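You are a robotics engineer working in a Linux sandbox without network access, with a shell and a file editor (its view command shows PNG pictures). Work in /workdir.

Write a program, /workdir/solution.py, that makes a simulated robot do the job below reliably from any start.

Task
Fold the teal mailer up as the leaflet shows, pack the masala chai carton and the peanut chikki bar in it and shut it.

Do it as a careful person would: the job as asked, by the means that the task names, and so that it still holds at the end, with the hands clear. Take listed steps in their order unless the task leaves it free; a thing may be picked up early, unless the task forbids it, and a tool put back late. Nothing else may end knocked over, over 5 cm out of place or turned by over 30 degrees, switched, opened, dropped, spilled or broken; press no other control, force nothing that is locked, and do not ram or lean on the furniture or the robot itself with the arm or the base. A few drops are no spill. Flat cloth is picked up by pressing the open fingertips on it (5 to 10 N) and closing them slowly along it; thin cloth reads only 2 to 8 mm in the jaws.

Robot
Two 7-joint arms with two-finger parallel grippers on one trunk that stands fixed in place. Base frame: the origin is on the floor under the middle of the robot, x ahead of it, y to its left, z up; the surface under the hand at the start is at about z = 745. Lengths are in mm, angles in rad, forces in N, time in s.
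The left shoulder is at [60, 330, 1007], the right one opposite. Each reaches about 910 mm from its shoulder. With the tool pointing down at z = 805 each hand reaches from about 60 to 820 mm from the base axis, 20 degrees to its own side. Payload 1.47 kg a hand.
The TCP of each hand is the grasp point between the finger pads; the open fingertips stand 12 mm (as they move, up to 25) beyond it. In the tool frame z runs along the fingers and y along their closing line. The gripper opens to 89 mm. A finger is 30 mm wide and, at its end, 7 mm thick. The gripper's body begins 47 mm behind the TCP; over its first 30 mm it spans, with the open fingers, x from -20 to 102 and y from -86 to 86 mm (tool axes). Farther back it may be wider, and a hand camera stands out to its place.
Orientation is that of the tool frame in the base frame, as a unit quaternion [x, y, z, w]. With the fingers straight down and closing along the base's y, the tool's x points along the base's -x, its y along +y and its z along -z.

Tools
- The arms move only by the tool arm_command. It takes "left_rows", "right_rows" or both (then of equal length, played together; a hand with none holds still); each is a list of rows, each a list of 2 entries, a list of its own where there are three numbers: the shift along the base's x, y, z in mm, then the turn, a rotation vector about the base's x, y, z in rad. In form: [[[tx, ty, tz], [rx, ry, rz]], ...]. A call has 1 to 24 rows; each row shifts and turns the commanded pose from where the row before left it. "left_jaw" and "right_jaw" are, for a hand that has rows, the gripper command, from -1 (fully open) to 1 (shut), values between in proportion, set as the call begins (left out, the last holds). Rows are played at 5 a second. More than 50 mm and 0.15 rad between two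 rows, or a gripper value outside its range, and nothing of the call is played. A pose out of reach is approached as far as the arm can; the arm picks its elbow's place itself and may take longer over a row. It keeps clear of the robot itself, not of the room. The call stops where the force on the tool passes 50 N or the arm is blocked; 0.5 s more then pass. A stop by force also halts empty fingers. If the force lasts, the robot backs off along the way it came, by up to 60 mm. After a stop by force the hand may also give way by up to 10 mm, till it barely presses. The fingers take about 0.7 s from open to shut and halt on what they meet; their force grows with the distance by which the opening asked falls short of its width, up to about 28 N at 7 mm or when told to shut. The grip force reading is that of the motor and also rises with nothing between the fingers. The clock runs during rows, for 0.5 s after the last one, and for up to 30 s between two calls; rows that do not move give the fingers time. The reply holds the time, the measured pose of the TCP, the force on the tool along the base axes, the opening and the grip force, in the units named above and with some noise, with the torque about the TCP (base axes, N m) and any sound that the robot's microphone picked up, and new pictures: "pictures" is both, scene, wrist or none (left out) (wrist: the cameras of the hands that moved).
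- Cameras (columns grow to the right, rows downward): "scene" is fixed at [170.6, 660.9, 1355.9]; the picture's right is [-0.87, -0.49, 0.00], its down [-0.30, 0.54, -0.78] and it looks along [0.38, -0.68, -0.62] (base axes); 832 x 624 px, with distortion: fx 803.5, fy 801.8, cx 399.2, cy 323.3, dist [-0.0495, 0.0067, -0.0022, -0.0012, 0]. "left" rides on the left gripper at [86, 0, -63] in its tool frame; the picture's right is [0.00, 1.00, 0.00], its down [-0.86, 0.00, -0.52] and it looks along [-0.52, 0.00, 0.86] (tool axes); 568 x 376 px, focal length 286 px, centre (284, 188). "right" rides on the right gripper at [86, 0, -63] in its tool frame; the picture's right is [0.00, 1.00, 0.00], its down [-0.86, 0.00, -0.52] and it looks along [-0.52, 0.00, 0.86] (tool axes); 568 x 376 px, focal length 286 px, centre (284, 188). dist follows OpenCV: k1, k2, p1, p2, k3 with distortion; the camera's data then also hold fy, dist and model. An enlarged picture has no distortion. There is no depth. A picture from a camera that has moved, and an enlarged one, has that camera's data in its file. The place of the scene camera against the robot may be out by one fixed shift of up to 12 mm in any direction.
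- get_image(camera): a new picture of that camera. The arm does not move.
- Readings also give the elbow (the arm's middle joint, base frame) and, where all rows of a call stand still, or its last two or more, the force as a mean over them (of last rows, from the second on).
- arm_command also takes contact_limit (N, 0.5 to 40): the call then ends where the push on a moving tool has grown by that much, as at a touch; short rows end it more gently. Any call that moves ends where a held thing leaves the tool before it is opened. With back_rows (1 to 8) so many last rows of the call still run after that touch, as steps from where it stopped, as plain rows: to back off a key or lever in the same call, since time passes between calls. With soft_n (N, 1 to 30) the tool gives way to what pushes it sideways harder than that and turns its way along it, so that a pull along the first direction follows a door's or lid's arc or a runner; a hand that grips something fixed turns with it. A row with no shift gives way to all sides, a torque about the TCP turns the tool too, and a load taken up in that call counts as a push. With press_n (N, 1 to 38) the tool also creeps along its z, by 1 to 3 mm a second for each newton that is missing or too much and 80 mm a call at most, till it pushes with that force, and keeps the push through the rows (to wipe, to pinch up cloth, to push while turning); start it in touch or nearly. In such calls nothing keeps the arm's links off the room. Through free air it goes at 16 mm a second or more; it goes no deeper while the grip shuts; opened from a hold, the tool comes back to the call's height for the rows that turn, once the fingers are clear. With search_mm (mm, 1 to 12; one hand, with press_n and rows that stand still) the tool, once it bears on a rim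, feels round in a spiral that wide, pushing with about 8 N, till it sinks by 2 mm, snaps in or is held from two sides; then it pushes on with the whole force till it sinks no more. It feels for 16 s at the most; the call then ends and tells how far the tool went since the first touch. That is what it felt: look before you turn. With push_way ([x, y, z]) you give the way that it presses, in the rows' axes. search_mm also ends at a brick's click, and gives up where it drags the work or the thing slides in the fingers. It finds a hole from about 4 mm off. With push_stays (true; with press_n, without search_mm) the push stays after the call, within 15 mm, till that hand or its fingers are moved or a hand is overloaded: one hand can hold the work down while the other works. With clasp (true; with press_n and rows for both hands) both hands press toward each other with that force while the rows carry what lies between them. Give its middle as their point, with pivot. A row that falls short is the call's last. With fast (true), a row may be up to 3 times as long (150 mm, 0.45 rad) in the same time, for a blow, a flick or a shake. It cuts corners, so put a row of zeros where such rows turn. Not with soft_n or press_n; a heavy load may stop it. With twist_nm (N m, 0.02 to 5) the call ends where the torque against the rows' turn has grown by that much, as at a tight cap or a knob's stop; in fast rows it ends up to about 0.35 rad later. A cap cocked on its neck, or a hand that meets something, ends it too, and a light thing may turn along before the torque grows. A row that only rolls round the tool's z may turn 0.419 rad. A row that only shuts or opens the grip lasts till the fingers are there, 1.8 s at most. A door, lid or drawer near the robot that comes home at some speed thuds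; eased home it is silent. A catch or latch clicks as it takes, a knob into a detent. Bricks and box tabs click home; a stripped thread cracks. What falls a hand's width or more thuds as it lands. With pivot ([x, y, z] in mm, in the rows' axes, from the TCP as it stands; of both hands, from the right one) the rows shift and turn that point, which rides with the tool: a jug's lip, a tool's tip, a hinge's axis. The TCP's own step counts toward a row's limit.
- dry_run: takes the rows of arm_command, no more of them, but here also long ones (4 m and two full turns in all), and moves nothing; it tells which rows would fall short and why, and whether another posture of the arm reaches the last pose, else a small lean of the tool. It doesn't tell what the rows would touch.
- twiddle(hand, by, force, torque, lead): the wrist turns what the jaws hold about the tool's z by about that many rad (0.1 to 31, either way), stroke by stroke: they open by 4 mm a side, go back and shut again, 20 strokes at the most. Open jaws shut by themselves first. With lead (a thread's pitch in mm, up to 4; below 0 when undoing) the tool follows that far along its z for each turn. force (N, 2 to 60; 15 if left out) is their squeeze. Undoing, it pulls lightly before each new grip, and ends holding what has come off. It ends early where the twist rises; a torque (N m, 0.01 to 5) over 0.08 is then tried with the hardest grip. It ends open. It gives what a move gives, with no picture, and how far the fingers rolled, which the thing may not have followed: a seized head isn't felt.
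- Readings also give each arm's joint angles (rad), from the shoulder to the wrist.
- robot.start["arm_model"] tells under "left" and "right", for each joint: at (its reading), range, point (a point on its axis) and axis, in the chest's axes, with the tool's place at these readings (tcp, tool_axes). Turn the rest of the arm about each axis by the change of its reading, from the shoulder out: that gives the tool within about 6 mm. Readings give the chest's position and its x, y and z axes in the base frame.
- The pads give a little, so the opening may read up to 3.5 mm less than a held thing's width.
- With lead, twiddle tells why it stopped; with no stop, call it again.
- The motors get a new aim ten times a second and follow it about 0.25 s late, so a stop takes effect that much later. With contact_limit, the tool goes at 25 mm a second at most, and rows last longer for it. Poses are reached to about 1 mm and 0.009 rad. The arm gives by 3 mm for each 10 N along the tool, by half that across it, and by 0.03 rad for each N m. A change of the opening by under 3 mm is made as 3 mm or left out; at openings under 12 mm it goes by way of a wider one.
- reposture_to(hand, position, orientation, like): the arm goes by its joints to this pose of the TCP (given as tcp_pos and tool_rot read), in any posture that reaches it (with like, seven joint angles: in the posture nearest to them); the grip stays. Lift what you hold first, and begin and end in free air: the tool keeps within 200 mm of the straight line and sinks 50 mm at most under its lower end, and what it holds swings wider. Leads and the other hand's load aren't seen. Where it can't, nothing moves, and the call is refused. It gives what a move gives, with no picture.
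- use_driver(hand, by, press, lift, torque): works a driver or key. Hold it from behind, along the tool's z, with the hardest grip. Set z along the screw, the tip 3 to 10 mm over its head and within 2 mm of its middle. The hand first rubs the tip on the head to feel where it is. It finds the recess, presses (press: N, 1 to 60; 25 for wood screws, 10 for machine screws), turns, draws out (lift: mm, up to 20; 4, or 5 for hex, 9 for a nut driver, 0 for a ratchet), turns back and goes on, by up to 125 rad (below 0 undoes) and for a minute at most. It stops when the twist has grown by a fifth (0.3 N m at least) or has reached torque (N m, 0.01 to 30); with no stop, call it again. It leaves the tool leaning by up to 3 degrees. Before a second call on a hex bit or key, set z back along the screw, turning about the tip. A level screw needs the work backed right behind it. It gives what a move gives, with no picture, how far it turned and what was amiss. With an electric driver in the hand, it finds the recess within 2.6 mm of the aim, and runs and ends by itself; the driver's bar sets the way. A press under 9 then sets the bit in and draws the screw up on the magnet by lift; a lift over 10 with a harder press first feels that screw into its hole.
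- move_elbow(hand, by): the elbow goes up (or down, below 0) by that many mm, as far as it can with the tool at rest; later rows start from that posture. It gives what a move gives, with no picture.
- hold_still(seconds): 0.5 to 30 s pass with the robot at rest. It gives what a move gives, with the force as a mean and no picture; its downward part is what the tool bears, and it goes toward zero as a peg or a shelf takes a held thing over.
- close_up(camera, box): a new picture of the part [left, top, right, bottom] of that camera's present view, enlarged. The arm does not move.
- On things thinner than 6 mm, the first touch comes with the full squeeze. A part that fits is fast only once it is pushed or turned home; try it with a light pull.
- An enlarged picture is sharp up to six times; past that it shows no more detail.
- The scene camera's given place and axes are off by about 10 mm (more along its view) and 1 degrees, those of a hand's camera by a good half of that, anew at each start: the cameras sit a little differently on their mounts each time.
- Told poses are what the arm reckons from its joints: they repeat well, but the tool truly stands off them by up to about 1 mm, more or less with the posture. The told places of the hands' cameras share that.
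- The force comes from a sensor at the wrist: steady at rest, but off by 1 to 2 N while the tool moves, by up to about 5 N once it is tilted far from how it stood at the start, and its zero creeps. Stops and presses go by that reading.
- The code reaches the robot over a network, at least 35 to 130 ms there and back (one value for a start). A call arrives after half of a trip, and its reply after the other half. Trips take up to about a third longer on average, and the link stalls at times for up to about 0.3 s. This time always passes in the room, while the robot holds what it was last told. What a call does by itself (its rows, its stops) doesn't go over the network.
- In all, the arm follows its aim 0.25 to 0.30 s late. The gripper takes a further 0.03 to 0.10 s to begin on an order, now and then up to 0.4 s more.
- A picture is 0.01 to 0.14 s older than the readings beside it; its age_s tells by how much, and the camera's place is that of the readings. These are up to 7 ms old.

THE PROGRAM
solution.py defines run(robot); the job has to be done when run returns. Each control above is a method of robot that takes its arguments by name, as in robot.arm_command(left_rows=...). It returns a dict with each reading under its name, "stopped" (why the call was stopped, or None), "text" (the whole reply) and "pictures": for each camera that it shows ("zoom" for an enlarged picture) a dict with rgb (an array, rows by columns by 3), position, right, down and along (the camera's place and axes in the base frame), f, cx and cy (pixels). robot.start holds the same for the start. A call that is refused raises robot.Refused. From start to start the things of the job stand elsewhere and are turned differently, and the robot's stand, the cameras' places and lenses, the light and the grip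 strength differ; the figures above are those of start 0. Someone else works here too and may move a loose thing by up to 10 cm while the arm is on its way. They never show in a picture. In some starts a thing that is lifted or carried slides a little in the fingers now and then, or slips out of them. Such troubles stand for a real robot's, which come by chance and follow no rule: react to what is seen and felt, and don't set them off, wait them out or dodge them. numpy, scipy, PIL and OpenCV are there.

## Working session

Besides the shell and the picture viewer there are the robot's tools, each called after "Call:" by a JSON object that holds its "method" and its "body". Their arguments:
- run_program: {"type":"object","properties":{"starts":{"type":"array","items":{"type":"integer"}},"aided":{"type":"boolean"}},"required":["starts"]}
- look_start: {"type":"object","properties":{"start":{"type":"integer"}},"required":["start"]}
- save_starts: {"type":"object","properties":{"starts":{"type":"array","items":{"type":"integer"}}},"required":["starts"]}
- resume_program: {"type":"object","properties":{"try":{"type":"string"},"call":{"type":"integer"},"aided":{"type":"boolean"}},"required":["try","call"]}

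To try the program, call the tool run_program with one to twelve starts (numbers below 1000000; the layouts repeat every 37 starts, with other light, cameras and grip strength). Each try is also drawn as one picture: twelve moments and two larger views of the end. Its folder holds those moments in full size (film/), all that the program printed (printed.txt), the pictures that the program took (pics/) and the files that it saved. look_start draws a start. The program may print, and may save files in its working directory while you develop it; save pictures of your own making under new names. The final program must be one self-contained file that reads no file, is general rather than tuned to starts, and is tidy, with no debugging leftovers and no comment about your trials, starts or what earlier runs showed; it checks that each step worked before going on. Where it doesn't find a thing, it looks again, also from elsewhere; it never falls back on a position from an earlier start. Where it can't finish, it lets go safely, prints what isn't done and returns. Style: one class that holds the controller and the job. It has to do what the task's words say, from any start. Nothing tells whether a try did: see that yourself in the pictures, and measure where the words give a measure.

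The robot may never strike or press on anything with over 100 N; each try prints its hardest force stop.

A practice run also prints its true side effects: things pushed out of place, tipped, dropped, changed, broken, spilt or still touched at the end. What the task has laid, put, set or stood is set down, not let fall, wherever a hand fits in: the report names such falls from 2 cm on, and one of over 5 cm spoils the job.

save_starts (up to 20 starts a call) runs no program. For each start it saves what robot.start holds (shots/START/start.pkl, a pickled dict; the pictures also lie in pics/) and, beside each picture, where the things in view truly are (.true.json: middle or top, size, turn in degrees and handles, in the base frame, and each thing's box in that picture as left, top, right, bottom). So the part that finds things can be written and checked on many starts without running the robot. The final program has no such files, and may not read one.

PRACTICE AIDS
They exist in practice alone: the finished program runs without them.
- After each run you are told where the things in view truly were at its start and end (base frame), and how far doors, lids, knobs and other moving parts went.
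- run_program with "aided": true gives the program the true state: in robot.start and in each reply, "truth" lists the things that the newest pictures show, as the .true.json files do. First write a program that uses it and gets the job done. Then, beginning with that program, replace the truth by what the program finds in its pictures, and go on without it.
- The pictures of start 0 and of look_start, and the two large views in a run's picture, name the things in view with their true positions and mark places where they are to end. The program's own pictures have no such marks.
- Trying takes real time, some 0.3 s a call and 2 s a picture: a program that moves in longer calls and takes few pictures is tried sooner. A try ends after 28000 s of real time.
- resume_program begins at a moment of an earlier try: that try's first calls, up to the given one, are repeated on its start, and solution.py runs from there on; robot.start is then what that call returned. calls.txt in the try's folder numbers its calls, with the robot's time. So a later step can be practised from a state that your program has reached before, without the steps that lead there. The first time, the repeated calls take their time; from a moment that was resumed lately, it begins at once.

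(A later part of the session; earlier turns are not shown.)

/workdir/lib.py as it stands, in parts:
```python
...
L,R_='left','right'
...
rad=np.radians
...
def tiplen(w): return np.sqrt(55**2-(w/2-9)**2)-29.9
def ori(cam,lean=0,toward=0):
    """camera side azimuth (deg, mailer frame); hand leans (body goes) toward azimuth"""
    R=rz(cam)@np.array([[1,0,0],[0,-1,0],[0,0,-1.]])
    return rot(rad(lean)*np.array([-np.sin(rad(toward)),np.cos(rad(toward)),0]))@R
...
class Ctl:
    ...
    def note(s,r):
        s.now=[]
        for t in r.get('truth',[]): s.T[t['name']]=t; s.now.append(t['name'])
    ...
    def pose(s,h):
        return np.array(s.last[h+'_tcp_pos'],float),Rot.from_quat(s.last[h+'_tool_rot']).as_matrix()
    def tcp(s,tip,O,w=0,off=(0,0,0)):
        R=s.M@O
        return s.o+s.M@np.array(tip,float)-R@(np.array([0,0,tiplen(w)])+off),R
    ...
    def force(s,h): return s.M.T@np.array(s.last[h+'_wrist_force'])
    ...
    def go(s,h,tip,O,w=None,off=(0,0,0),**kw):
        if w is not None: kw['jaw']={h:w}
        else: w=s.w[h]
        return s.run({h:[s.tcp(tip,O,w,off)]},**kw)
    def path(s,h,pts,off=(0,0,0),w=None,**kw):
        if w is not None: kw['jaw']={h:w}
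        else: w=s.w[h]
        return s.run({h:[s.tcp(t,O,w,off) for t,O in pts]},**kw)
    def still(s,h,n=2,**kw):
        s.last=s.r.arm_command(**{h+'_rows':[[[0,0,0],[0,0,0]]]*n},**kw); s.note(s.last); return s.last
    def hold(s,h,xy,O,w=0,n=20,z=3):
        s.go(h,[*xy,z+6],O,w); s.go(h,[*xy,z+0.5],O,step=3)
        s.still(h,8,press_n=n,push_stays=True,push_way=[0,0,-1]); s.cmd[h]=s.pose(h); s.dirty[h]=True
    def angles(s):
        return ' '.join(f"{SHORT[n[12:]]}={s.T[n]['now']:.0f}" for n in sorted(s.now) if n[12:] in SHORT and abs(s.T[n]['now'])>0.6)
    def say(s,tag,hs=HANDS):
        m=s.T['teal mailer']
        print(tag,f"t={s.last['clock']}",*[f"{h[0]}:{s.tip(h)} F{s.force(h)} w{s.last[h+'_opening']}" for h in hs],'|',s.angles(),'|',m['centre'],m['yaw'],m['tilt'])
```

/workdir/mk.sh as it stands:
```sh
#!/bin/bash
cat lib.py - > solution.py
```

Call:
{"method": "run_program", "body": {"starts": [0], "aided": true}}

```text
start 0: the program ran to its end; ended at 62 s after 34 calls; force stops 0; side effects: gift box is still touched; picture: runs/006_start0/film.png
truly, at the start (base frame, mm): teal mailer middle [467.0, 63.0, 746.0], turned -104.0 degrees; masala chai carton middle [522.0, 356.0, 755.0], turned -132.0 degrees; teal mailer inside top [471.0, 62.0, 748.0], turned -104.0 degrees; peanut chikki bar middle [559.0, -212.0, 753.0], turned -103.0 degrees; teal mailer right wall top middle [427.0, -91.0, 746.0], turned to 0.0 degrees (shut 90.0, open 0.0); teal mailer right inner wall middle [418.0, -124.0, 746.0], turned to 0.0 degrees (shut 90.0, open 0.0); teal mailer right outer wall middle [436.0, -58.0, 746.0], turned to -0.0 degrees (shut 90.0, open 0.0); teal mailer right back ear middle [522.0, -69.0, 746.0],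 turned to 0.0 degrees (shut 90.0, open 0.0); teal mailer left front ear middle [412.0, 196.0, 746.0], turned to -0.0 degrees (shut 90.0, open 0.0); teal mailer right front ear middle [354.0, -26.0, 746.0], turned to -0.0 degrees (shut 90.0, open 0.0); teal mailer left wall top middle [507.0, 218.0, 746.0], turned to 0.0 degrees (shut 90.0, open 0.0); teal mailer left outer wall middle [498.0, 185.0, 746.0], turned to -0.0 degrees (shut 90.0, open 0.0); teal mailer left inner wall middle [515.0, 251.0, 746.0], turned to 0.0 degrees (shut 90.0, open 0.0); teal mailer right lid wing middle [610.0, -82.0, 746.0], turned to 0.0 degrees (shut 90.0, open 0.0); teal mailer front wall middle [382.0, 85.0, 746.0], turned to 0.0 degrees (shut 90.0, open 0.0); teal mailer back wall middle [552.0, 41.0, 746.0], turned to -0.0 degrees (shut 90.0, open 0.0)
truly, at the end (base frame, mm): teal mailer middle [469.0, 62.0, 746.0], turned -105.0 degrees; masala chai carton middle [522.0, 356.0, 755.0], turned -132.0 degrees; teal mailer inside top [473.0, 61.0, 748.0], turned -105.0 degrees; peanut chikki bar middle [559.0, -212.0, 753.0], turned -103.0 degrees; teal mailer left outer wall middle [500.0, 183.0, 747.0], turned to 0.0 degrees (shut 90.0, open 0.0); teal mailer back wall middle [554.0, 40.0, 746.0], turned to 0.0 degrees (shut 90.0, open 0.0); teal mailer left back ear middle [582.0, 152.0, 747.0], turned to 0.0 degrees (shut 90.0, open 0.0); teal mailer left wall top middle [509.0, 217.0, 747.0], turned to -0.0 degrees (shut 90.0, open 0.0); teal mailer front wall middle [384.0, 84.0, 747.0], turned to -0.0 degrees (shut 90.0, open 0.0); teal mailer right inner wall middle [420.0, -126.0, 747.0], turned to -0.0 degrees (shut 90.0, open 0.0); teal mailer left front ear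 middle [414.0, 195.0, 747.0], turned to 0.0 degrees (shut 90.0, open 0.0); teal mailer right wall top middle [428.0, -92.0, 747.0], turned to -0.0 degrees (shut 90.0, open 0.0); teal mailer right outer wall middle [437.0, -59.0, 747.0], turned to 0.0 degrees (shut 90.0, open 0.0); teal mailer left inner wall middle [518.0, 250.0, 747.0], turned to -0.0 degrees (shut 90.0, open 0.0); teal mailer lid middle [638.0, 18.0, 746.0], turned to -0.0 degrees (shut 90.0, open 0.0); teal mailer left lid wing middle [664.0, 120.0, 747.0], turned to 0.0 degrees (shut 90.0, open 0.0)
truly, parts that move: teal mailer right wall top turns from 90 (shut) to 0 (open) degrees: 0 at the start, 0 to 0 on the way, -0 at the end; teal mailer right inner wall turns from 90 (shut) to 0 (open) degrees: 0 at the start, 0 to 0 on the way, -0 at the end; teal mailer right outer wall turns from 90 (shut) to 0 (open) degrees: -0 at the start, -0 to -0 on the way, 0 at the end; teal mailer right back ear turns from 90 (shut) to 0 (open) degrees: 0 at the start, 0 to 0 on the way, 0 at the end; teal mailer left front ear turns from 90 (shut) to 0 (open) degrees: -0 at the start, -0 to -0 on the way, 0 at the end; teal mailer right front ear turns from 90 (shut) to 0 (open) degrees: -0 at the start, -0 to -0 on the way, 0 at the end; teal mailer left wall top turns from 90 (shut) to 0 (open) degrees: 0 at the start, 0 to 0 on the way, -0 at the end; teal mailer left outer wall turns from 90 (shut) to 0 (open) degrees: -0 at the start, -0 to -0 on the way, 0 at the end
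.  -0.  -0. ]
 [ 0.  -1.   0.1]
 [-0.  -0.1 -1. ]]
edge t=12.8 r:[  40.7 -103.8    2.1] F[ 0.4 -0.3  0.2] w30.0 |  | [468.0, 63.0, 746.0] -105.0 0
30 t=15.4 r:[ 40.2 -95.6  33. ] F[0.  0.3 0.1] w30.0 |  | [468.0, 63.0, 746.0] -105.0 0
rel t=16.9 r:[  40.4 -110.4   32.4] F[-0.3  0.   0.4] w30.0 |  | [468.0, 63.0, 746.0] -105.0 0
under t=19.3 r:[  40.4 -101.7    4.9] F[-0.2  0.3  0.6] w30.0 |  | [468.0, 63.0, 746.0] -105.0 0
60 t=22.1 r:[ 40.  -71.8  52.7] F[-0.   0.1  0. ] w30.0 |  | [468.0, 63.0, 746.0] -105.0 0
rel t=23.8 r:[  40.8 -110.4   26.4] F[ 0.2 -0.  -0.2] w30.0 |  | [468.0, 63.0, 746.0] -105.0 0
90 t=26.6 r:[ 40.2 -43.1  52.8] F[ 0.2 -0.   0.2] w30.0 |  | [468.0, 63.0, 746.0] -105.0 0
  still t=27.9 r:[ 40.  -43.3  53. ] F[0.  0.2 0.1] w30.0 |  | [468.0, 63.0, 746.0] -105.0 0
rel t=29.1 r:[ 40.3 -67.9  45.9] F[-0.1 -0.1 -0.2] w30.0 |  | [468.0, 63.0, 746.0] -105.0 0
78.06615900993347
105 t=32.4 r:[ 40.1 -30.6  52.2] F[-0.2 -0.1  0. ] w30.0 |  | [468.0, 62.0, 746.0] -105.0 0
  still t=33.6 r:[ 39.9 -30.5  52.5] F[-0.1  0.1  0.1] w30.0 |  | [468.0, 62.0, 746.0] -105.0 0
rel t=35.0 r:[ 40.  -68.3  46.5] F[-0.2  0.1  0.1] w30.0 |  | [468.0, 62.0, 746.0] -105.0 0
93.41885733604431
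120 t=38.6 r:[ 40.7 -17.5  47.5] F[-0.2 -0.1 -0.1] w30.0 |  | [469.0, 62.0, 746.0] -105.0 0
  still t=39.8 r:[ 40.6 -17.7  47.6] F[-0.1  0.1 -0.1] w30.0 |  | [469.0, 62.0, 746.0] -105.0 0
rel t=41.5 r:[ 40.7 -67.5  46.4] F[-0.2  0.1  0.3] w30.0 |  | [469.0, 62.0, 746.0] -105.0 0
113.65193915367126
up t=42.7 r:[ 40.7 -70.2 102.5] F[0.  0.2 0.1] w30.0 |  | [469.0, 62.0, 746.0] -105.0 0
edge t=49.0 r:[208.5   0.3   3.8] F[1.6 0.1 2.4] w30.0 |  | [469.0, 62.0, 746.0] -105.0 0
side 10 t=50.6 r:[205.3   0.4  25.8] F[-0.   0.1  0.1] w30.0 |  | [469.0, 62.0, 746.0] -105.0 0
side 20 t=52.2 r:[200.    0.3  46.7] F[0.2 0.  0.2] w30.0 |  | [469.0, 62.0, 746.0] -105.0 0
side 30 t=53.8 r:[191.1   0.2  67.7] F[-0.1  0.2  0.1] w30.0 |  | [469.0, 62.0, 746.0] -105.0 0
side 45 t=55.3 r:[171.    0.2  89.9] F[ 0.2 -0.   0.1] w30.0 |  | [469.0, 62.0, 746.0] -105.0 0
side 60 t=56.9 r:[143.9  -0.1 105.2] F[0.1 0.  0.2] w30.0 |  | [469.0, 62.0, 746.0] -105.0 0
side 75 t=58.5 r:[113.3  -0.4 113.3] F[0.1 0.1 0.3] w30.0 |  | [469.0, 62.0, 746.0] -105.0 0
side 90 t=60.1 r:[ 80.6   0.5 113.6] F[ 0.4 -0.   0.6] w30.0 |  | [469.0, 62.0, 746.0] -105.0 0
rel t=62.3 l:[-43.3  22.1   3. ] F[-1.4 -4.2 19.3] w0.0 r:[185.3  -0.7 102.9] F[ 0.  -0.2  0.5] w30.0 |  | [469.0, 62.0, 746.0] -105.0 0
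174.1208245754242
```

```bash
cd /workdir && which gcc g++ cc clang; python3 - <<'EOF'
s=open('lib.py').read()
s=s.replace("""    def hold(s,h,xy,O,w=0,n=20,z=3):
        s.go(h,[*xy,z+6],O,w); s.go(h,[*xy,z+0.5],O,step=3)
        s.still(h,8,press_n=n,push_stays=True,push_way=[0,0,-1]); s.cmd[h]=s.pose(h); s.dirty[h]=True
""","""    def hold(s,h,xy,O,w=0,n=14,z=3):
        s.go(h,[*xy,z+6],O,w); s.go(h,[*xy,z+0.5],O,step=3)
        s.still(h,6,press_n=n,push_stays=True,push_way=[0,0,-1]); s.cmd[h]=s.pose(h); s.dirty[h]=True
    def shift(s,h,d,n=1,**kw):
        d=s.M@np.array(d,float)
        s.last=s.r.arm_command(**{h+'_rows':[[list(map(float,d/n)),[0,0,0]]]*n},**kw); s.note(s.last)
        s.cmd[h]=(s.cmd[h][0]+d,s.cmd[h][1])
        if s.last['stopped']: s.cmd[h]=s.pose(h); s.dirty[h]=True
        return s.last['stopped']
    def pt(s,h,off):
        p,R=s.pose(h); return s.M.T@(p+R@(np.array([0,0,tiplen(s.w[h])])+off)-s.o)
""")
open('lib.py','w').write(s)
EOF
./mk.sh <<'EOF'
def run(robot):
    c=Ctl(robot)
    OL=ori(-90,20,170)
    W=50
    O=ori(0,5,-90)
    c.run({L:[c.tcp([-45,20,60],OL,0)],R_:[c.tcp([40,-105,40],O,W)]},jaw={L:0,R_:W},pictures='scene')
    c.hold(L,[-45,20],OL); c.say('hold')
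    off=np.array((0,W/2,0))   # tool y = -Y : outer finger at +y
    def catch(p,inw,O,off):
        c.go(R_,[*p,4],O,off=off)
        c.shift(R_,[0,0,-8],10,contact_limit=1.0); print('table',c.pt(R_,off),c.force(R_))
        c.shift(R_,np.array(inw)*12,14,contact_limit=1.5); print('edge',c.pt(R_,off),c.force(R_))
        return c.pt(R_,off)
    q=catch([40,-124],[0,1,0],O,off)
    r0=-56.5-q[1]
    def pt(a,r): return np.array([40,-56.5-r*np.cos(rad(a))-1.5*np.sin(rad(a)),1.5+r*np.sin(rad(a))-1.5*np.cos(rad(a))])
    c.path(R_,[(pt(a,r0-1.2)+[0,0,q[2]],O) for a in [0,1,2,4]],off=off); c.say('4',[R_])
    c.path(R_,[(pt(a,r0-1.5)+[0,0,q[2]],O) for a in range(8,33,4)],off=off); c.say('32',[R_])
    c.go(R_,[40,-125,31],O,off=off,step=8); c.say('rel',[R_])
    c.path(R_,[([40,-125,3],O),([40,-116,3],O)]+[(pt(a,56),O) for a in range(10,61,10)],off=off,step=15); c.say('60',[R_])
    c.go(R_,[40,-120,25],O,off=off,step=15); c.say('rel',[R_])
    for A in (90,105,120):
        c.path(R_,[([40,-105,35],O),(pt(A-10,50),O),(pt(A,50),O),(pt(A,50),O),(pt(A,50),O)],off=off,step=12); c.say(f'{A}',[R_])
        c.go(R_,pt(A-40,50),O,off=off,step=12); c.say('rel',[R_])
    c.go(R_,[40,-85,100],O,off=off,pictures='scene'); c.say('up',[R_])
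    print(time.time()-c.t0)
    # side
    O=ori(-90,5,0); off=np.array((0,-W/2,0))
    c.path(R_,[([230,0,100],O),([230,0,15],O)],off=off)
    q=catch([230,0],[-1,0,0],O,off); r0=q[0]-93.4
    a0=0
    for A in (3,15,30,45,60,75,90):
        c.path(R_,[([93.4+(r0-1.5)*np.cos(rad(a))+1.5*np.sin(rad(a)),0,q[2]+(r0-1.5)*np.sin(rad(a))-max(0,a-30)*0.3],O) for a in np.linspace(a0,A,4)[(A>3):]],off=off); c.say(f'side {A}',[R_]); a0=A
    c.go(R_,[160,0,100],O,off=off,step=15,pictures='scene'); c.say('rel')
    print(time.time()-c.t0)
EOF
```

```text
which: no gcc in (/usr/local/sbin:/usr/local/bin:/usr/sbin:/usr/bin:/sbin:/bin)
which: no g++ in (/usr/local/sbin:/usr/local/bin:/usr/sbin:/usr/bin:/sbin:/bin)
which: no cc in (/usr/local/sbin:/usr/local/bin:/usr/sbin:/usr/bin:/sbin:/bin)
which: no clang in (/usr/local/sbin:/usr/local/bin:/usr/sbin:/usr/bin:/sbin:/bin)
```

Call:
{"method": "run_program", "body": {"starts": [0,1], "aided": true}}

```text
start 0: the program ran to its end; ended at 52 s after 31 calls; force stops 0; side effects: gift box is still touched; picture: runs/007_start0/film.png
truly, at the start (base frame, mm): teal mailer middle [467.0, 63.0, 746.0], turned -104.0 degrees; masala chai carton middle [522.0, 356.0, 755.0], turned -132.0 degrees; teal mailer inside top [471.0, 62.0, 748.0], turned -104.0 degrees; peanut chikki bar middle [559.0, -212.0, 753.0], turned -103.0 degrees; teal mailer right wall top middle [427.0, -91.0, 746.0], turned to 0.0 degrees (shut 90.0, open 0.0); teal mailer right inner wall middle [418.0, -124.0, 746.0], turned to 0.0 degrees (shut 90.0, open 0.0); teal mailer right outer wall middle [436.0, -58.0, 746.0], turned to -0.0 degrees (shut 90.0, open 0.0); teal mailer right back ear middle [522.0, -69.0, 746.0],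 turned to 0.0 degrees (shut 90.0, open 0.0); teal mailer left front ear middle [412.0, 196.0, 746.0], turned to -0.0 degrees (shut 90.0, open 0.0); teal mailer right front ear middle [354.0, -26.0, 746.0], turned to -0.0 degrees (shut 90.0, open 0.0); teal mailer left wall top middle [507.0, 218.0, 746.0], turned to 0.0 degrees (shut 90.0, open 0.0); teal mailer left outer wall middle [498.0, 185.0, 746.0], turned to -0.0 degrees (shut 90.0, open 0.0); teal mailer left inner wall middle [515.0, 251.0, 746.0], turned to 0.0 degrees (shut 90.0, open 0.0); teal mailer right lid wing middle [610.0, -82.0, 746.0], turned to 0.0 degrees (shut 90.0, open 0.0); teal mailer front wall middle [382.0, 85.0, 746.0], turned to 0.0 degrees (shut 90.0, open 0.0); teal mailer back wall middle [552.0, 41.0, 746.0], turned to -0.0 degrees (shut 90.0, open 0.0)
truly, at the end (base frame, mm): teal mailer middle [468.0, 63.0, 746.0], turned -105.0 degrees; masala chai carton middle [522.0, 356.0, 755.0], turned -132.0 degrees; teal mailer inside top [472.0, 62.0, 748.0], turned -105.0 degrees; peanut chikki bar middle [559.0, -212.0, 753.0], turned -103.0 degrees; teal mailer left outer wall middle [499.0, 184.0, 747.0], turned to 0.0 degrees (shut 90.0, open 0.0); teal mailer back wall middle [553.0, 41.0, 746.0], turned to 0.0 degrees (shut 90.0, open 0.0); teal mailer left back ear middle [581.0, 152.0, 747.0], turned to 0.0 degrees (shut 90.0, open 0.0); teal mailer left wall top middle [508.0, 217.0, 747.0], turned to -0.0 degrees (shut 90.0, open 0.0); teal mailer right outer wall middle [437.0, -58.0, 747.0], turned to 0.1 degrees (shut 90.0, open 0.0); teal mailer front wall middle [383.0, 85.0, 747.0], turned to -0.0 degrees (shut 90.0, open 0.0); teal mailer right wall top middle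 [428.0, -92.0, 747.0], turned to -0.0 degrees (shut 90.0, open 0.0); teal mailer left front ear middle [413.0, 196.0, 747.0], turned to 0.0 degrees (shut 90.0, open 0.0); teal mailer right inner wall middle [419.0, -125.0, 747.0], turned to -0.0 degrees (shut 90.0, open 0.0); teal mailer left inner wall middle [517.0, 251.0, 747.0], turned to -0.0 degrees (shut 90.0, open 0.0); teal mailer right back ear middle [523.0, -70.0, 747.0], turned to 0.0 degrees (shut 90.0, open 0.0); teal mailer right front ear middle [355.0, -27.0, 747.0], turned to 0.0 degrees (shut 90.0, open 0.0)
truly, parts that move: teal mailer right wall top turns from 90 (shut) to 0 (open) degrees: 0 at the start, 0 to 0 on the way, -0 at the end; teal mailer right inner wall turns from 90 (shut) to 0 (open) degrees: 0 at the start, 0 to 0 on the way, -0 at the end; teal mailer right outer wall turns from 90 (shut) to 0 (open) degrees: -0 at the start, -0 to 0.1 on the way, 0.1 at the end; teal mailer right back ear turns from 90 (shut) to 0 (open) degrees: 0 at the start, 0 to 0 on the way, 0 at the end; teal mailer left front ear turns from 90 (shut) to 0 (open) degrees: -0 at the start, -0 to -0 on the way, 0 at the end; teal mailer right front ear turns from 90 (shut) to 0 (open) degrees: -0 at the start, -0 to -0 on the way, 0 at the end; teal mailer left wall top turns from 90 (shut) to 0 (open) degrees: 0 at the start, 0 to 0 on the way, -0 at the end; teal mailer left outer wall turns from 90 (shut) to 0 (open) degrees: -0 at the start, -0 to -0 on the way, 0 at the end
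hold t=8.8 l:[-43.6  21.    3.3] F[-1.4 -4.5 13.8] w0.0 r:[  40.5 -105.5   39.8] F[0.1 0.1 0.3] w49.9 |  | [467.0, 63.0, 746.0] -105.0 0
table [  39.6 -124.9    0.6] [0.  0.  0.5]
edge [  40.  -121.3    0.7] [0.1 0.  0.2]
4 t=14.8 r:[ 40.5 -95.1   6.9] F[ 0.   0.2 -0.1] w49.9 |  | [468.0, 63.0, 746.0] -105.0 0
32 t=16.8 r:[ 40.  -86.1  36.7] F[-0.1 -0.   0.2] w49.9 |  | [468.0, 63.0, 746.0] -105.0 0
rel t=17.8 r:[  39.7 -100.3   33.4] F[-0.   0.1  0.4] w49.9 |  | [468.0, 63.0, 746.0] -105.0 0
60 t=20.2 r:[ 40.4 -60.7  51. ] F[-0.   0.2  0.2] w49.9 |  | [468.0, 63.0, 746.0] -104.0 0
rel t=21.4 r:[ 40.2 -95.1  26.4] F[0.2 0.4 0.3] w49.9 |  | [468.0, 63.0, 746.0] -104.0 0
90 t=23.7 r:[ 39.7 -33.2  53.6] F[-0.1 -0.   0.3] w49.9 |  | [468.0, 63.0, 746.0] -105.0 0
rel t=24.9 r:[ 40.  -65.2  40.7] F[-0.2  0.1  0.2] w49.9 |  | [468.0, 63.0, 746.0] -105.0 0
105 t=27.5 r:[ 39.9 -19.7  51.7] F[0.  0.  0.1] w49.9 |  | [468.0, 63.0, 746.0] -105.0 0
rel t=28.7 r:[ 40.6 -53.7  48.7] F[-0.1  0.2  0.4] w49.9 |  | [468.0, 63.0, 746.0] -105.0 0
120 t=31.7 r:[40.2 -7.4 47.6] F[0.  0.3 0. ] w49.9 |  | [468.0, 63.0, 746.0] -105.0 0
rel t=32.9 r:[ 40.2 -42.3  52.2] F[-0.2  0.1 -0.1] w49.9 |  | [468.0, 63.0, 746.0] -105.0 0
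up t=33.8 r:[ 41.  -59.7 102. ] F[-0.2  0.4  0.2] w49.9 |  | [468.0, 63.0, 746.0] -105.0 0
81.89475870132446
table [230.4   0.8   0.5] [-0.   0.2  0. ]
edge [225.6   0.8   0.7] [0.  0.  0.2]
side 3 t=43.4 r:[199.9   0.2   9.7] F[0.1 0.  0.1] w49.9 |  | [468.0, 63.0, 746.0] -105.0 0
side 15 t=44.6 r:[195.4   0.3  37. ] F[-0.1 -0.1  0.2] w49.9 |  | [468.0, 63.0, 746.0] -105.0 0
side 30 t=45.8 r:[182.2  -0.4  68.7] F[-0.4  0.   0.1] w49.9 |  | [468.0, 63.0, 746.0] -105.0 0
side 45 t=47.0 r:[162.3   0.5  90.9] F[0.2 0.  0. ] w49.9 |  | [468.0, 63.0, 746.0] -105.0 0
side 60 t=48.1 r:[134.8  -0.5 106.9] F[0.3 0.4 0. ] w49.9 |  | [468.0, 63.0, 746.0] -105.0 0
side 75 t=49.3 r:[103.4  -0.1 115.3] F[0.1 0.4 0.1] w49.9 |  | [468.0, 63.0, 746.0] -105.0 0
side 90 t=50.5 r:[ 70.   -0.1 115.3] F[-0.1  0.1  0.3] w49.9 |  | [468.0, 63.0, 746.0] -105.0 0
rel t=52.1 l:[-43.5  21.6   3.2] F[-1.5 -3.1 14.9] w0.0 r:[135.   -0.1 101.9] F[-0.   0.1  0.1] w49.9 |  | [468.0, 63.0, 746.0] -105.0 0
120.53685283660889

start 1: the program ran to its end; ended at 45 s after 31 calls; force stops 0; side effects: gift box is still touched; picture: runs/007_start1/film.png
truly, at the start (base frame, mm): teal mailer middle [499.0, 17.0, 746.0], turned -91.0 degrees; masala chai carton middle [552.0, 314.0, 755.0], turned 96.0 degrees; teal mailer inside top [503.0, 17.0, 748.0], turned -91.0 degrees; peanut chikki bar middle [422.0, -359.0, 753.0], turned 166.0 degrees; teal mailer right front ear middle [411.0, -96.0, 746.0], turned to -0.0 degrees (shut 90.0, open 0.0); teal mailer right wall top middle [497.0, -142.0, 746.0], turned to 0.0 degrees (shut 90.0, open 0.0); teal mailer right outer wall middle [497.0, -108.0, 746.0], turned to -0.0 degrees (shut 90.0, open 0.0); teal mailer right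 inner wall middle [497.0, -177.0, 746.0], turned to 0.0 degrees (shut 90.0, open 0.0); teal mailer left front ear middle [414.0, 134.0, 746.0], turned to -0.0 degrees (shut 90.0, open 0.0); teal mailer left inner wall middle [502.0, 212.0, 746.0], turned to 0.0 degrees (shut 90.0, open 0.0); teal mailer left wall top middle [501.0, 177.0, 746.0], turned to 0.0 degrees (shut 90.0, open 0.0); teal mailer left outer wall middle [501.0, 142.0, 746.0], turned to -0.0 degrees (shut 90.0, open 0.0); teal mailer right back ear middle [584.0, -99.0, 746.0], turned to 0.0 degrees (shut 90.0, open 0.0); teal mailer front wall middle [411.0, 19.0, 746.0], turned to 0.0 degrees (shut 90.0, open 0.0); teal mailer left back ear middle [587.0, 131.0, 746.0], turned to 0.0 degrees (shut 90.0, open 0.0); teal mailer back wall middle [587.0, 16.0, 746.0], turned to -0.0 degrees (shut 90.0, open 0.0)
truly, at the end (base frame, mm): teal mailer middle [501.0, 16.0, 746.0], turned -91.0 degrees; masala chai carton middle [552.0, 314.0, 755.0], turned 96.0 degrees; teal mailer inside top [505.0, 16.0, 748.0], turned -91.0 degrees; peanut chikki bar middle [422.0, -359.0, 753.0], turned 166.0 degrees; teal mailer left outer wall middle [502.0, 141.0, 747.0], turned to 0.0 degrees (shut 90.0, open 0.0); teal mailer back wall middle [589.0, 15.0, 746.0], turned to 0.0 degrees (shut 90.0, open 0.0); teal mailer left back ear middle [589.0, 130.0, 747.0], turned to 0.0 degrees (shut 90.0, open 0.0); teal mailer left wall top middle [503.0, 176.0, 747.0], turned to -0.0 degrees (shut 90.0, open 0.0); teal mailer right outer wall middle [499.0, -109.0, 747.0], turned to 0.3 degrees (shut 90.0, open 0.0); teal mailer front wall middle [413.0, 18.0, 747.0], turned to 0.0 degrees (shut 90.0, open 0.0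); teal mailer right wall top middle [498.0, -144.0, 747.0], turned to 0.0 degrees (shut 90.0, open 0.0); teal mailer left front ear middle [416.0, 132.0, 747.0], turned to 0.0 degrees (shut 90.0, open 0.0); teal mailer right inner wall middle [498.0, -178.0, 747.0], turned to 0.0 degrees (shut 90.0, open 0.0); teal mailer left inner wall middle [503.0, 210.0, 747.0], turned to -0.0 degrees (shut 90.0, open 0.0); teal mailer right front ear middle [412.0, -97.0, 747.0], turned to 0.0 degrees (shut 90.0, open 0.0); teal mailer right back ear middle [586.0, -100.0, 747.0], turned to 0.0 degrees (shut 90.0, open 0.0)
truly, parts that move: teal mailer right front ear turns from 90 (shut) to 0 (open) degrees: -0 at the start, -0 to -0 on the way, 0 at the end; teal mailer right wall top turns from 90 (shut) to 0 (open) degrees: 0 at the start, 0 to 0 on the way, 0 at the end; teal mailer right outer wall turns from 90 (shut) to 0 (open) degrees: -0 at the start, -0 to 0.3 on the way, 0.3 at the end; teal mailer right inner wall turns from 90 (shut) to 0 (open) degrees: 0 at the start, 0 to 0 on the way, 0 at the end; teal mailer left front ear turns from 90 (shut) to 0 (open) degrees: -0 at the start, -0 to -0 on the way, 0 at the end; teal mailer left inner wall turns from 90 (shut) to 0 (open) degrees: 0 at the start, 0 to 0 on the way, -0 at the end; teal mailer left wall top turns from 90 (shut) to 0 (open) degrees: 0 at the start, 0 to 0 on the way, -0 at the end; teal mailer left outer wall turns from 90 (shut) to 0 (open) degrees: -0 at the start, -0 to -0 on the way, 0 at the end
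ulder); short by 7.0 mm and 0.017 rad)']
90 t=20.6 r:[ 40.  -85.8  33.2] F[ 0.2  0.  -0.3] w49.9 |  | [500.0, 16.0, 746.0] -91.0 0
   ! ['right hand out of reach, approached as far as the arm can: row 1 (row 1: joint 7 at its end (1 is at the shoulder); short by 10.0 mm and 0.0 rad)']
rel t=21.5 r:[ 39.5 -85.   34.1] F[0.  0.  0.1] w49.9 |  | [500.0, 16.0, 746.0] -91.0 0
   ! ['right hand out of reach, approached as far as the arm can: row 1 (row 1: joint 7 at its end (1 is at the shoulder); short by 5.0 mm and 0.017 rad)']
105 t=22.3 r:[ 39.4 -84.   33.7] F[0.3 0.  0.2] w49.9 |  | [500.0, 16.0, 746.0] -91.0 0
   ! ['right hand out of reach, approached as far as the arm can: row 1 (row 1: joint 7 at its end (1 is at the shoulder); short by 10.0 mm and 0.0 rad)']
rel t=23.2 r:[ 39.6 -83.2  34.5] F[0.1 0.  0.2] w49.9 |  | [500.0, 16.0, 746.0] -91.0 0
   ! ['right hand out of reach, approached as far as the arm can: row 1 (row 1: joint 7 at its end (1 is at the shoulder); short by 3.0 mm and 0.017 rad)']
120 t=24.1 r:[ 40.7 -82.5  34.6] F[0.3 0.1 0.2] w49.9 |  | [500.0, 16.0, 746.0] -91.0 0
   ! ['right hand out of reach, approached as far as the arm can: row 1 (row 1: joint 7 at its end (1 is at the shoulder); short by 10.0 mm and 0.0 rad)']
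rel t=24.9 r:[ 41.4 -80.7  35.2] F[ 0.1 -0.1  0. ] w49.9 |  | [500.0, 16.0, 746.0] -91.0 0
   ! ['right hand out of reach, approached as far as the arm can: row 1 (row 1: joint 7 at its end (1 is at the shoulder); short by 13.0 mm and 0.017 rad)']
up t=25.8 r:[ 39.7 -76.4  57.7] F[-0.   0.1  0.1] w49.9 |  | [500.0, 16.0, 746.0] -91.0 0
61.060505390167236
table [230.9  -0.1   0.9] [ 0.2 -0.2  0.2]
edge [227.4  -0.2   0.9] [0.1 0.  0. ]
side 3 t=35.3 r:[201.    0.4   9.3] F[0.4 0.1 0. ] w49.9 |  | [500.0, 16.0, 746.0] -91.0 0
side 15 t=36.6 r:[196.3  -0.1  37.3] F[ 0.2 -0.2  0.1] w49.9 |  | [501.0, 16.0, 746.0] -91.0 0
side 30 t=37.8 r:[183.8   0.3  69.5] F[0.4 0.  0.1] w49.9 |  | [501.0, 16.0, 746.0] -91.0 0
side 45 t=39.1 r:[163.2   0.6  92.5] F[0.1 0.2 0. ] w49.9 |  | [501.0, 16.0, 746.0] -91.0 0
side 60 t=40.3 r:[136.2  -0.3 108.7] F[ 0.3 -0.1  0. ] w49.9 |  | [501.0, 16.0, 746.0] -91.0 0
side 75 t=41.6 r:[104.2   0.2 117.4] F[0.3 0.2 0. ] w49.9 |  | [501.0, 16.0, 746.0] -91.0 0
side 90 t=42.8 r:[ 70.1   0.2 117.4] F[0.4 0.2 0.2] w49.9 |  | [501.0, 16.0, 746.0] -91.0 0
rel t=44.5 l:[-43.9  22.2   3.6] F[-2.3 -3.1 14.3] w0.0 r:[134.8   0.  102.2] F[0.1 0.  0.2] w49.9 |  | [501.0, 16.0, 746.0] -91.0 0
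103.28967952728271
```

```bash
cd /workdir && ./mk.sh <<'EOF'
def run(robot):
    c=Ctl(robot)
    W=50; c.w[R_]=W
    O=ori(0,5,-90)
    off=np.array((0,W/2,0))   # tool y = -Y : outer finger at +y
    def catch(p,inw,O,off):
        inw=np.array(inw,float)
        c.go(R_,[*p,4],O,off=off)
        c.still(R_,6,press_n=1.5,push_way=[0,0,-1]); print('table',c.pt(R_,off),c.force(R_))
        c.shift(R_,[0,0,0.5])
        c.still(R_,6,press_n=3,push_way=list(c.M@inw)); print('edge',c.pt(R_,off),c.force(R_))
        c.cmd[R_]=c.pose(R_)
        return c.pt(R_,off)
    q=catch([40,-123],[0,1,0],O,off)
    r0=-56.5-q[1]
    def pt(a,r): return np.array([40,-56.5-r*np.cos(rad(a))-1.5*np.sin(rad(a)),1.5+r*np.sin(rad(a))-1.5*np.cos(rad(a))])
    c.path(R_,[(pt(a,r0)+[0,0,q[2]],O) for a in [1,2,4]],off=off); c.say('4',[R_])
    c.path(R_,[(pt(a,r0)+[0,0,q[2]],O) for a in range(8,33,4)],off=off); c.say('32',[R_])
    c.go(R_,[40,-125,31],O,off=off,step=8); c.say('rel',[R_])
    if c.T['teal mailer front wall']['now']<5: return
    c.path(R_,[([40,-125,3],O),([40,-116,3],O)]+[(pt(a,56),O) for a in range(10,61,10)],off=off,step=15); c.say('60',[R_])
    c.go(R_,[40,-120,25],O,off=off,step=15); c.say('rel',[R_])
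    for A in (90,105,120):
        c.path(R_,[([40,-105,35],O),(pt(A-10,50),O),(pt(A,50),O),(pt(A,50),O),(pt(A,50),O)],off=off,step=12); c.say(f'{A}',[R_])
        c.go(R_,pt(A-40,50),O,off=off,step=12); c.say('rel',[R_])
    c.go(R_,[40,-85,100],O,off=off,pictures='scene'); c.say('up',[R_])
    print(time.time()-c.t0)
    # side
    O=ori(-90,5,0); off=np.array((0,-W/2,0))
    c.path(R_,[([230,0,100],O),([230,0,15],O)],off=off)
    q=catch([228,0],[-1,0,0],O,off); r0=q[0]-93.4
    a0=0
    for A in (3,15,30,45,60,75,90):
        c.path(R_,[([93.4+(r0)*np.cos(rad(a))+1.5*np.sin(rad(a)),0,q[2]+(r0)*np.sin(rad(a))-max(0,a-30)*0.3],O) for a in np.linspace(a0,A,4)[1:]],off=off); c.say(f'side {A}',[R_]); a0=A
    c.go(R_,[160,0,100],O,off=off,step=15,pictures='scene'); c.say('rel')
    print(time.time()-c.t0)
EOF
```

```text
(no output)
```

Call:
{"method": "resume_program", "body": {"try": "007_start0", "call": 4, "aided": true}}

```text
start 0: the program ran to its end; ended at 18 s after 7 calls; force stops 0; side effects: gift box is still touched; picture: runs/008_start0/film.png
truly, at the start (base frame, mm): teal mailer middle [467.0, 63.0, 746.0], turned -104.0 degrees; masala chai carton middle [522.0, 356.0, 755.0], turned -132.0 degrees; teal mailer inside top [471.0, 62.0, 748.0], turned -104.0 degrees; peanut chikki bar middle [559.0, -212.0, 753.0], turned -103.0 degrees; teal mailer right wall top middle [427.0, -91.0, 746.0], turned to 0.0 degrees (shut 90.0, open 0.0); teal mailer right inner wall middle [418.0, -124.0, 746.0], turned to 0.0 degrees (shut 90.0, open 0.0); teal mailer right outer wall middle [436.0, -58.0, 746.0], turned to -0.0 degrees (shut 90.0, open 0.0); teal mailer right back ear middle [522.0, -69.0, 746.0], turned to 0.0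 degrees (shut 90.0, open 0.0); teal mailer left front ear middle [412.0, 196.0, 746.0], turned to -0.0 degrees (shut 90.0, open 0.0); teal mailer right front ear middle [354.0, -26.0, 746.0], turned to -0.0 degrees (shut 90.0, open 0.0); teal mailer left wall top middle [507.0, 218.0, 746.0], turned to 0.0 degrees (shut 90.0, open 0.0); teal mailer left outer wall middle [498.0, 185.0, 746.0], turned to -0.0 degrees (shut 90.0, open 0.0); teal mailer left inner wall middle [515.0, 251.0, 746.0], turned to 0.0 degrees (shut 90.0, open 0.0); teal mailer right lid wing middle [610.0, -82.0, 746.0], turned to 0.0 degrees (shut 90.0, open 0.0); teal mailer front wall middle [382.0, 85.0, 746.0], turned to 0.0 degrees (shut 90.0, open 0.0); teal mailer back wall middle [552.0, 41.0, 746.0], turned to -0.0 degrees (shut 90.0, open 0.0)
truly, at the end (base frame, mm): teal mailer middle [468.0, 63.0, 746.0], turned -105.0 degrees; masala chai carton middle [522.0, 356.0, 755.0], turned -132.0 degrees; teal mailer inside top [472.0, 62.0, 748.0], turned -105.0 degrees; peanut chikki bar middle [559.0, -212.0, 753.0], turned -103.0 degrees; teal mailer front wall middle [383.0, 85.0, 747.0], turned to -0.0 degrees (shut 90.0, open 0.0); teal mailer left outer wall middle [499.0, 184.0, 747.0], turned to 0.0 degrees (shut 90.0, open 0.0); teal mailer back wall middle [553.0, 41.0, 746.0], turned to 0.0 degrees (shut 90.0, open 0.0); teal mailer left back ear middle [580.0, 152.0, 747.0], turned to 0.0 degrees (shut 90.0, open 0.0); teal mailer right front ear middle [355.0, -27.0, 747.0], turned to 0.0 degrees (shut 90.0, open 0.0); teal mailer left wall top middle [508.0, 218.0, 747.0], turned to -0.0 degrees (shut 90.0, open 0.0); teal mailer left front ear middle [413.0, 196.0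, 747.0], turned to 0.0 degrees (shut 90.0, open 0.0); teal mailer right outer wall middle [436.0, -58.0, 747.0], turned to 0.0 degrees (shut 90.0, open 0.0); teal mailer left inner wall middle [516.0, 251.0, 747.0], turned to -0.0 degrees (shut 90.0, open 0.0); teal mailer lid middle [637.0, 19.0, 746.0], turned to -0.0 degrees (shut 90.0, open 0.0); teal mailer left lid wing middle [663.0, 121.0, 747.0], turned to 0.0 degrees (shut 90.0, open 0.0); teal mailer right wall top middle [428.0, -92.0, 747.0], turned to -0.0 degrees (shut 90.0, open 0.0)
truly, parts that move: teal mailer right wall top turns from 90 (shut) to 0 (open) degrees: 0 at the start, 0 to 0 on the way, -0 at the end; teal mailer right inner wall turns from 90 (shut) to 0 (open) degrees: 0 at the start, 0 to 0 on the way, 0 at the end; teal mailer right outer wall turns from 90 (shut) to 0 (open) degrees: -0 at the start, -0 to -0 on the way, 0 at the end; teal mailer right back ear turns from 90 (shut) to 0 (open) degrees: 0 at the start, 0 to 0 on the way, 0 at the end; teal mailer left front ear turns from 90 (shut) to 0 (open) degrees: -0 at the start, -0 to -0 on the way, 0 at the end; teal mailer right front ear turns from 90 (shut) to 0 (open) degrees: -0 at the start, -0 to -0 on the way, 0 at the end; teal mailer left wall top turns from 90 (shut) to 0 (open) degrees: 0 at the start, 0 to 0 on the way, -0 at the end; teal mailer left outer wall turns from 90 (shut) to 0 (open) degrees: -0 at the start, -0 to -0 on the way, 0 at the end
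table [  40.  -123.3    0.7] [0.1 0.2 0.4]
edge [  40.1 -116.4    3. ] [ 0.1 -1.5  2.7]
4 t=15.3 r:[ 40.  -90.3   7.6] F[-0.1  0.3  0.1] w49.9 |  | [468.0, 63.0, 746.0] -105.0 0
32 t=17.2 r:[ 40.1 -82.2  36.4] F[-0.3 -0.1  0. ] w49.9 |  | [468.0, 63.0, 746.0] -105.0 0
rel t=18.4 r:[ 39.3 -98.9  31.8] F[-0.1  0.1  0.2] w49.9 |  | [468.0, 63.0, 746.0] -105.0 0
```

```bash
cd /workdir && ./mk.sh <<'EOF'
def run(robot):
    c=Ctl(robot)
    def probe(tag,O,w,off,x=40):
        off=np.array(off,float)
        c.path(R_,[([x,-123.5,12],O),([x,-123.5,3],O)],off=off,w=w)
        c.shift(R_,[0,0,-5],10,contact_limit=1.0); a=c.pt(R_,off)
        log=[f'{a[1:]}']
        for i in range(3):
            c.shift(R_,[0,0,-0.4]); log.append(f"{c.pt(R_,off)[2]:.1f}/{c.force(R_)[2]:.1f}")
            if c.force(R_)[2]>0.7: break
        c.shift(R_,[0,2,0],2)
        for i in range(8):
            c.shift(R_,[0,1,0],2); q=c.pt(R_,off); f=c.force(R_)
            log.append(f"{q[1:]}{f[1:]}")
            if f[1]<-7 or q[2]>a[2]+1.3: break
        print(tag,*log)
        c.shift(R_,[0,-9,0],2); c.shift(R_,[0,0,5]); c.cmd[R_]=c.pose(R_)
    print(ori(180))
    # tool y = +Y for ori(180)?  use ori(0): tool y=-Y
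    probe('A',ori(0),0,(0,-7,0))
    probe('C10',ori(0,10,90),0,(0,-7,0))
    probe('D4',ori(0,4,-90),70,(0,35,0))
    probe('E',ori(-90,0,0),0,(-15,0,0))
    c.say('end')
    print(time.time()-c.t0)
EOF
```

```text
(no output)
```

Call:
{"method": "resume_program", "body": {"try": "007_start0", "call": 4, "aided": true}}

```text
start 0: the program ran to its end; ended at 72 s after 58 calls; force stops 0; side effects: gift box is still touched; picture: runs/009_start0/film.png
truly, at the start (base frame, mm): teal mailer middle [467.0, 63.0, 746.0], turned -104.0 degrees; masala chai carton middle [522.0, 356.0, 755.0], turned -132.0 degrees; teal mailer inside top [471.0, 62.0, 748.0], turned -104.0 degrees; peanut chikki bar middle [559.0, -212.0, 753.0], turned -103.0 degrees; teal mailer right wall top middle [427.0, -91.0, 746.0], turned to 0.0 degrees (shut 90.0, open 0.0); teal mailer right inner wall middle [418.0, -124.0, 746.0], turned to 0.0 degrees (shut 90.0, open 0.0); teal mailer right outer wall middle [436.0, -58.0, 746.0], turned to -0.0 degrees (shut 90.0, open 0.0); teal mailer right back ear middle [522.0, -69.0, 746.0], turned to 0.0 degrees (shut 90.0, open 0.0); teal mailer left front ear middle [412.0, 196.0, 746.0], turned to -0.0 degrees (shut 90.0, open 0.0); teal mailer right front ear middle [354.0, -26.0, 746.0], turned to -0.0 degrees (shut 90.0, open 0.0); teal mailer left wall top middle [507.0, 218.0, 746.0], turned to 0.0 degrees (shut 90.0, open 0.0); teal mailer left outer wall middle [498.0, 185.0, 746.0], turned to -0.0 degrees (shut 90.0, open 0.0); teal mailer left inner wall middle [515.0, 251.0, 746.0], turned to 0.0 degrees (shut 90.0, open 0.0); teal mailer right lid wing middle [610.0, -82.0, 746.0], turned to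 0.0 degrees (shut 90.0, open 0.0); teal mailer front wall middle [382.0, 85.0, 746.0], turned to 0.0 degrees (shut 90.0, open 0.0); teal mailer back wall middle [552.0, 41.0, 746.0], turned to -0.0 degrees (shut 90.0, open 0.0)
truly, at the end (base frame, mm): teal mailer middle [470.0, 62.0, 746.0], turned -104.0 degrees; masala chai carton middle [522.0, 356.0, 755.0], turned -132.0 degrees; teal mailer inside top [474.0, 61.0, 748.0], turned -104.0 degrees; peanut chikki bar middle [559.0, -212.0, 753.0], turned -103.0 degrees; teal mailer front wall middle [385.0, 84.0, 747.0], turned to 0.0 degrees (shut 90.0, open 0.0); teal mailer left outer wall middle [500.0, 184.0, 747.0], turned to 0.0 degrees (shut 90.0, open 0.0); teal mailer back wall middle [555.0, 41.0, 746.0], turned to 0.0 degrees (shut 90.0, open 0.0); teal mailer left back ear middle [582.0, 153.0, 747.0], turned to 0.0 degrees (shut 90.0, open 0.0); teal mailer right front ear middle [357.0, -28.0, 747.0], turned to 0.0 degrees (shut 90.0, open 0.0); teal mailer left wall top middle [509.0, 217.0, 747.0], turned to -0.0 degrees (shut 90.0, open 0.0); teal mailer left front ear middle [414.0, 195.0, 747.0], turned to 0.0 degrees (shut 90.0, open 0.0); teal mailer left inner wall middle [517.0, 251.0, 747.0], turned to -0.0 degrees (shut 90.0, open 0.0); teal mailer lid middle [639.0, 20.0, 746.0], turned to -0.0 degrees (shut 90.0, open 0.0); teal mailer left lid wing middle [665.0, 121.0, 747.0], turned to 0.0 degrees (shut 90.0, open 0.0); teal mailer right outer wall middle [439.0, -59.0, 747.0], turned to 0.0 degrees (shut 90.0, open 0.0); teal mailer right back ear middle [525.0, -70.0, 747.0], turned to 0.0 degrees (shut 90.0, open 0.0)
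truly, parts that move: teal mailer right wall top turns from 90 (shut) to 0 (open) degrees: 0 at the start, 0 to 0 on the way, 0 at the end; teal mailer right inner wall turns from 90 (shut) to 0 (open) degrees: 0 at the start, 0 to 0 on the way, 0 at the end; teal mailer right outer wall turns from 90 (shut) to 0 (open) degrees: -0 at the start, -0 to -0 on the way, 0 at the end; teal mailer right back ear turns from 90 (shut) to 0 (open) degrees: 0 at the start, 0 to 0 on the way, 0 at the end; teal mailer left front ear turns from 90 (shut) to 0 (open) degrees: -0 at the start, -0 to -0 on the way, 0 at the end; teal mailer right front ear turns from 90 (shut) to 0 (open) degrees: -0 at the start, -0 to -0 on the way, 0 at the end; teal mailer left wall top turns from 90 (shut) to 0 (open) degrees: 0 at the start, 0 to 0 on the way, -0 at the end; teal mailer left outer wall turns from 90 (shut) to 0 (open) degrees: -0 at the start, -0 to -0 on the way, 0 at the end
[[-1.  0.  0.]
 [ 0.  1.  0.]
 [ 0.  0. -1.]]
A [-123.2   -0.1] -0.1/0.8 [-121.     0.1][-1.4  2.7] [-119.9    0. ][-1.2  2.9] [-118.9    0. ][-1.7  3. ] [-118.1    0. ][-1.9  3.1] [-117.1   -0.1][-3.1  3.8] [-116.9   -0.2][-3.8  3.7] [-116.5    0.1][-4.3  3.3] [-115.8   -0.2][-5.4  3.6]
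C10 [-123.2   -0.5] -0.5/0.5 -0.6/2.6 [-120.6   -0.6][-1.4  2.8] [-119.9   -0.4][-1.4  2.7] [-118.4   -0.5][-1.5  2.9] [-117.6   -0.6][-1.7  2.9] [-116.7   -0.6][-2.   2.9] [-116.5   -0.6][-2.9  3.1] [-116.4   -0.6][-4.8  3. ] [-116.3   -0.6][-5.  3.]
D4 [-124.2    0.5] 0.5/0.3 0.4/2.0 [-120.9    0. ][-1.4  2.7] [-120.4    0. ][-1.6  2.8] [-119.6    0.1][-1.8  2.7] [-118.    0.][-1.   3.1] [-117.5    0.1][-1.6  2.9] [-116.7    0. ][-1.4  2.9] [-116.1    0.3][-2.2  3.4] [-115.7    0.4][-3.3  1.3]
E [-123.3   -0.1] -0.1/1.0 [-120.9   -0. ][-1.9  3.1] [-120.8   -0. ][-1.9  3.1] [-119.5   -0. ][-1.9  3. ] [-117.9   -0.1][-2.   3.3] [-117.7   -0.1][-1.9  3.4] [-116.3   -0. ][-2.2  3.2] [-116.2   -0. ][-3.4  4. ] [-116.2   -0.1][-4.1  3.3]
end t=72.1 l:[-44.5  22.3   2.9] F[-1.3 -1.2 13.7] w0.0 r:[  38.6 -137.2    4.1] F[0.1 0.  0.1] w0.0 |  | [470.0, 62.0, 746.0] -104.0 0
169.19683480262756
```

```bash
cd /workdir && cat >> lib.py <<'EOF'
    def catch(s,h,p,inw,O,off,F=2.5):
        inw=np.array(inw,float)
        s.go(h,[*p,3],O,off=off)
        s.shift(h,[0,0,-5],10,contact_limit=1.0); s.shift(h,[0,0,-0.3])
        s.shift(h,inw*1.5,2); f0=s.force(h); log=[]
        for i in range(12):
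            s.shift(h,inw*1.2,1); f=s.force(h); log.append(np.array([f@inw,f[2]]))
            if -f@inw-0.55*f[2]>F: break
        print('catch',s.pt(h,off),f0,*log)
        return s.pt(h,off)
    def rel(s,h,ds,**kw):
        p,R=s.cmd[h]
        return s.run({h:[(p+s.M@np.array(d,float),R) for d in ds]},**kw)
EOF
./mk.sh <<'EOF'
def run(robot):
    c=Ctl(robot)
    O=ori(0,3,90); off=np.array((0,-7,0))
    c.go(R_,[40,-122,15],O,0,off=off)
    q=c.catch(R_,[40,-122],[0,1,0],O,off)
    def pt(a,r): return np.array([40,-56.5-r*np.cos(rad(a))-1.5*np.sin(rad(a)),1.5+r*np.sin(rad(a))-1.5*np.cos(rad(a))])
    c.rel(R_,[pt(a,62)-pt(0,62) for a in [1,2,4]]); c.say('4',[R_])
    c.rel(R_,[pt(a,62)-pt(4,62) for a in range(8,33,4)]); c.say('32',[R_])
    c.go(R_,[40,-125,31],O,off=off,step=8); c.say('rel',[R_])
    if c.T['teal mailer front wall']['now']<5: return
    O=ori(0,10,-90)
    c.path(R_,[([40,-125,5],O),([40,-116,5],O)]+[(pt(a,56),O) for a in range(10,61,10)],off=off,step=15); c.say('60',[R_])
    c.go(R_,[40,-120,25],O,off=off,step=15); c.say('rel',[R_])
    for A in (90,105,120):
        c.path(R_,[([40,-105,35],O),(pt(A-10,52),O),(pt(A,52),O),(pt(A,52),O),(pt(A,52),O)],off=off,step=12); c.say(f'{A}',[R_])
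        c.go(R_,pt(A-40,52),O,off=off,step=12); c.say('rel',[R_])
    c.go(R_,[40,-85,100],O,off=off,pictures='scene'); c.say('up',[R_])
    print(time.time()-c.t0)
    # side
    O=ori(-90,3,180); off=np.array((0,7,0))
    c.path(R_,[([230,0,100],O),([230,0,15],O)],off=off)
    q=c.catch(R_,[228,0],[-1,0,0],O,off); r0=130
    def pt(a): return np.array([93.4+r0*np.cos(rad(a))+1.5*np.sin(rad(a)),0,r0*np.sin(rad(a))-max(0,a-30)*0.2])
    a0=0
    for A in (3,15,30,45,60,75,90):
        c.rel(R_,[pt(a)-pt(a0) for a in np.linspace(a0,A,4)[1:]]); c.say(f'side {A}',[R_]); a0=A
    c.go(R_,[160,0,100],O,off=off,step=15,pictures='scene'); c.say('rel')
    print(time.time()-c.t0)
EOF
```

```text
(no output)
```

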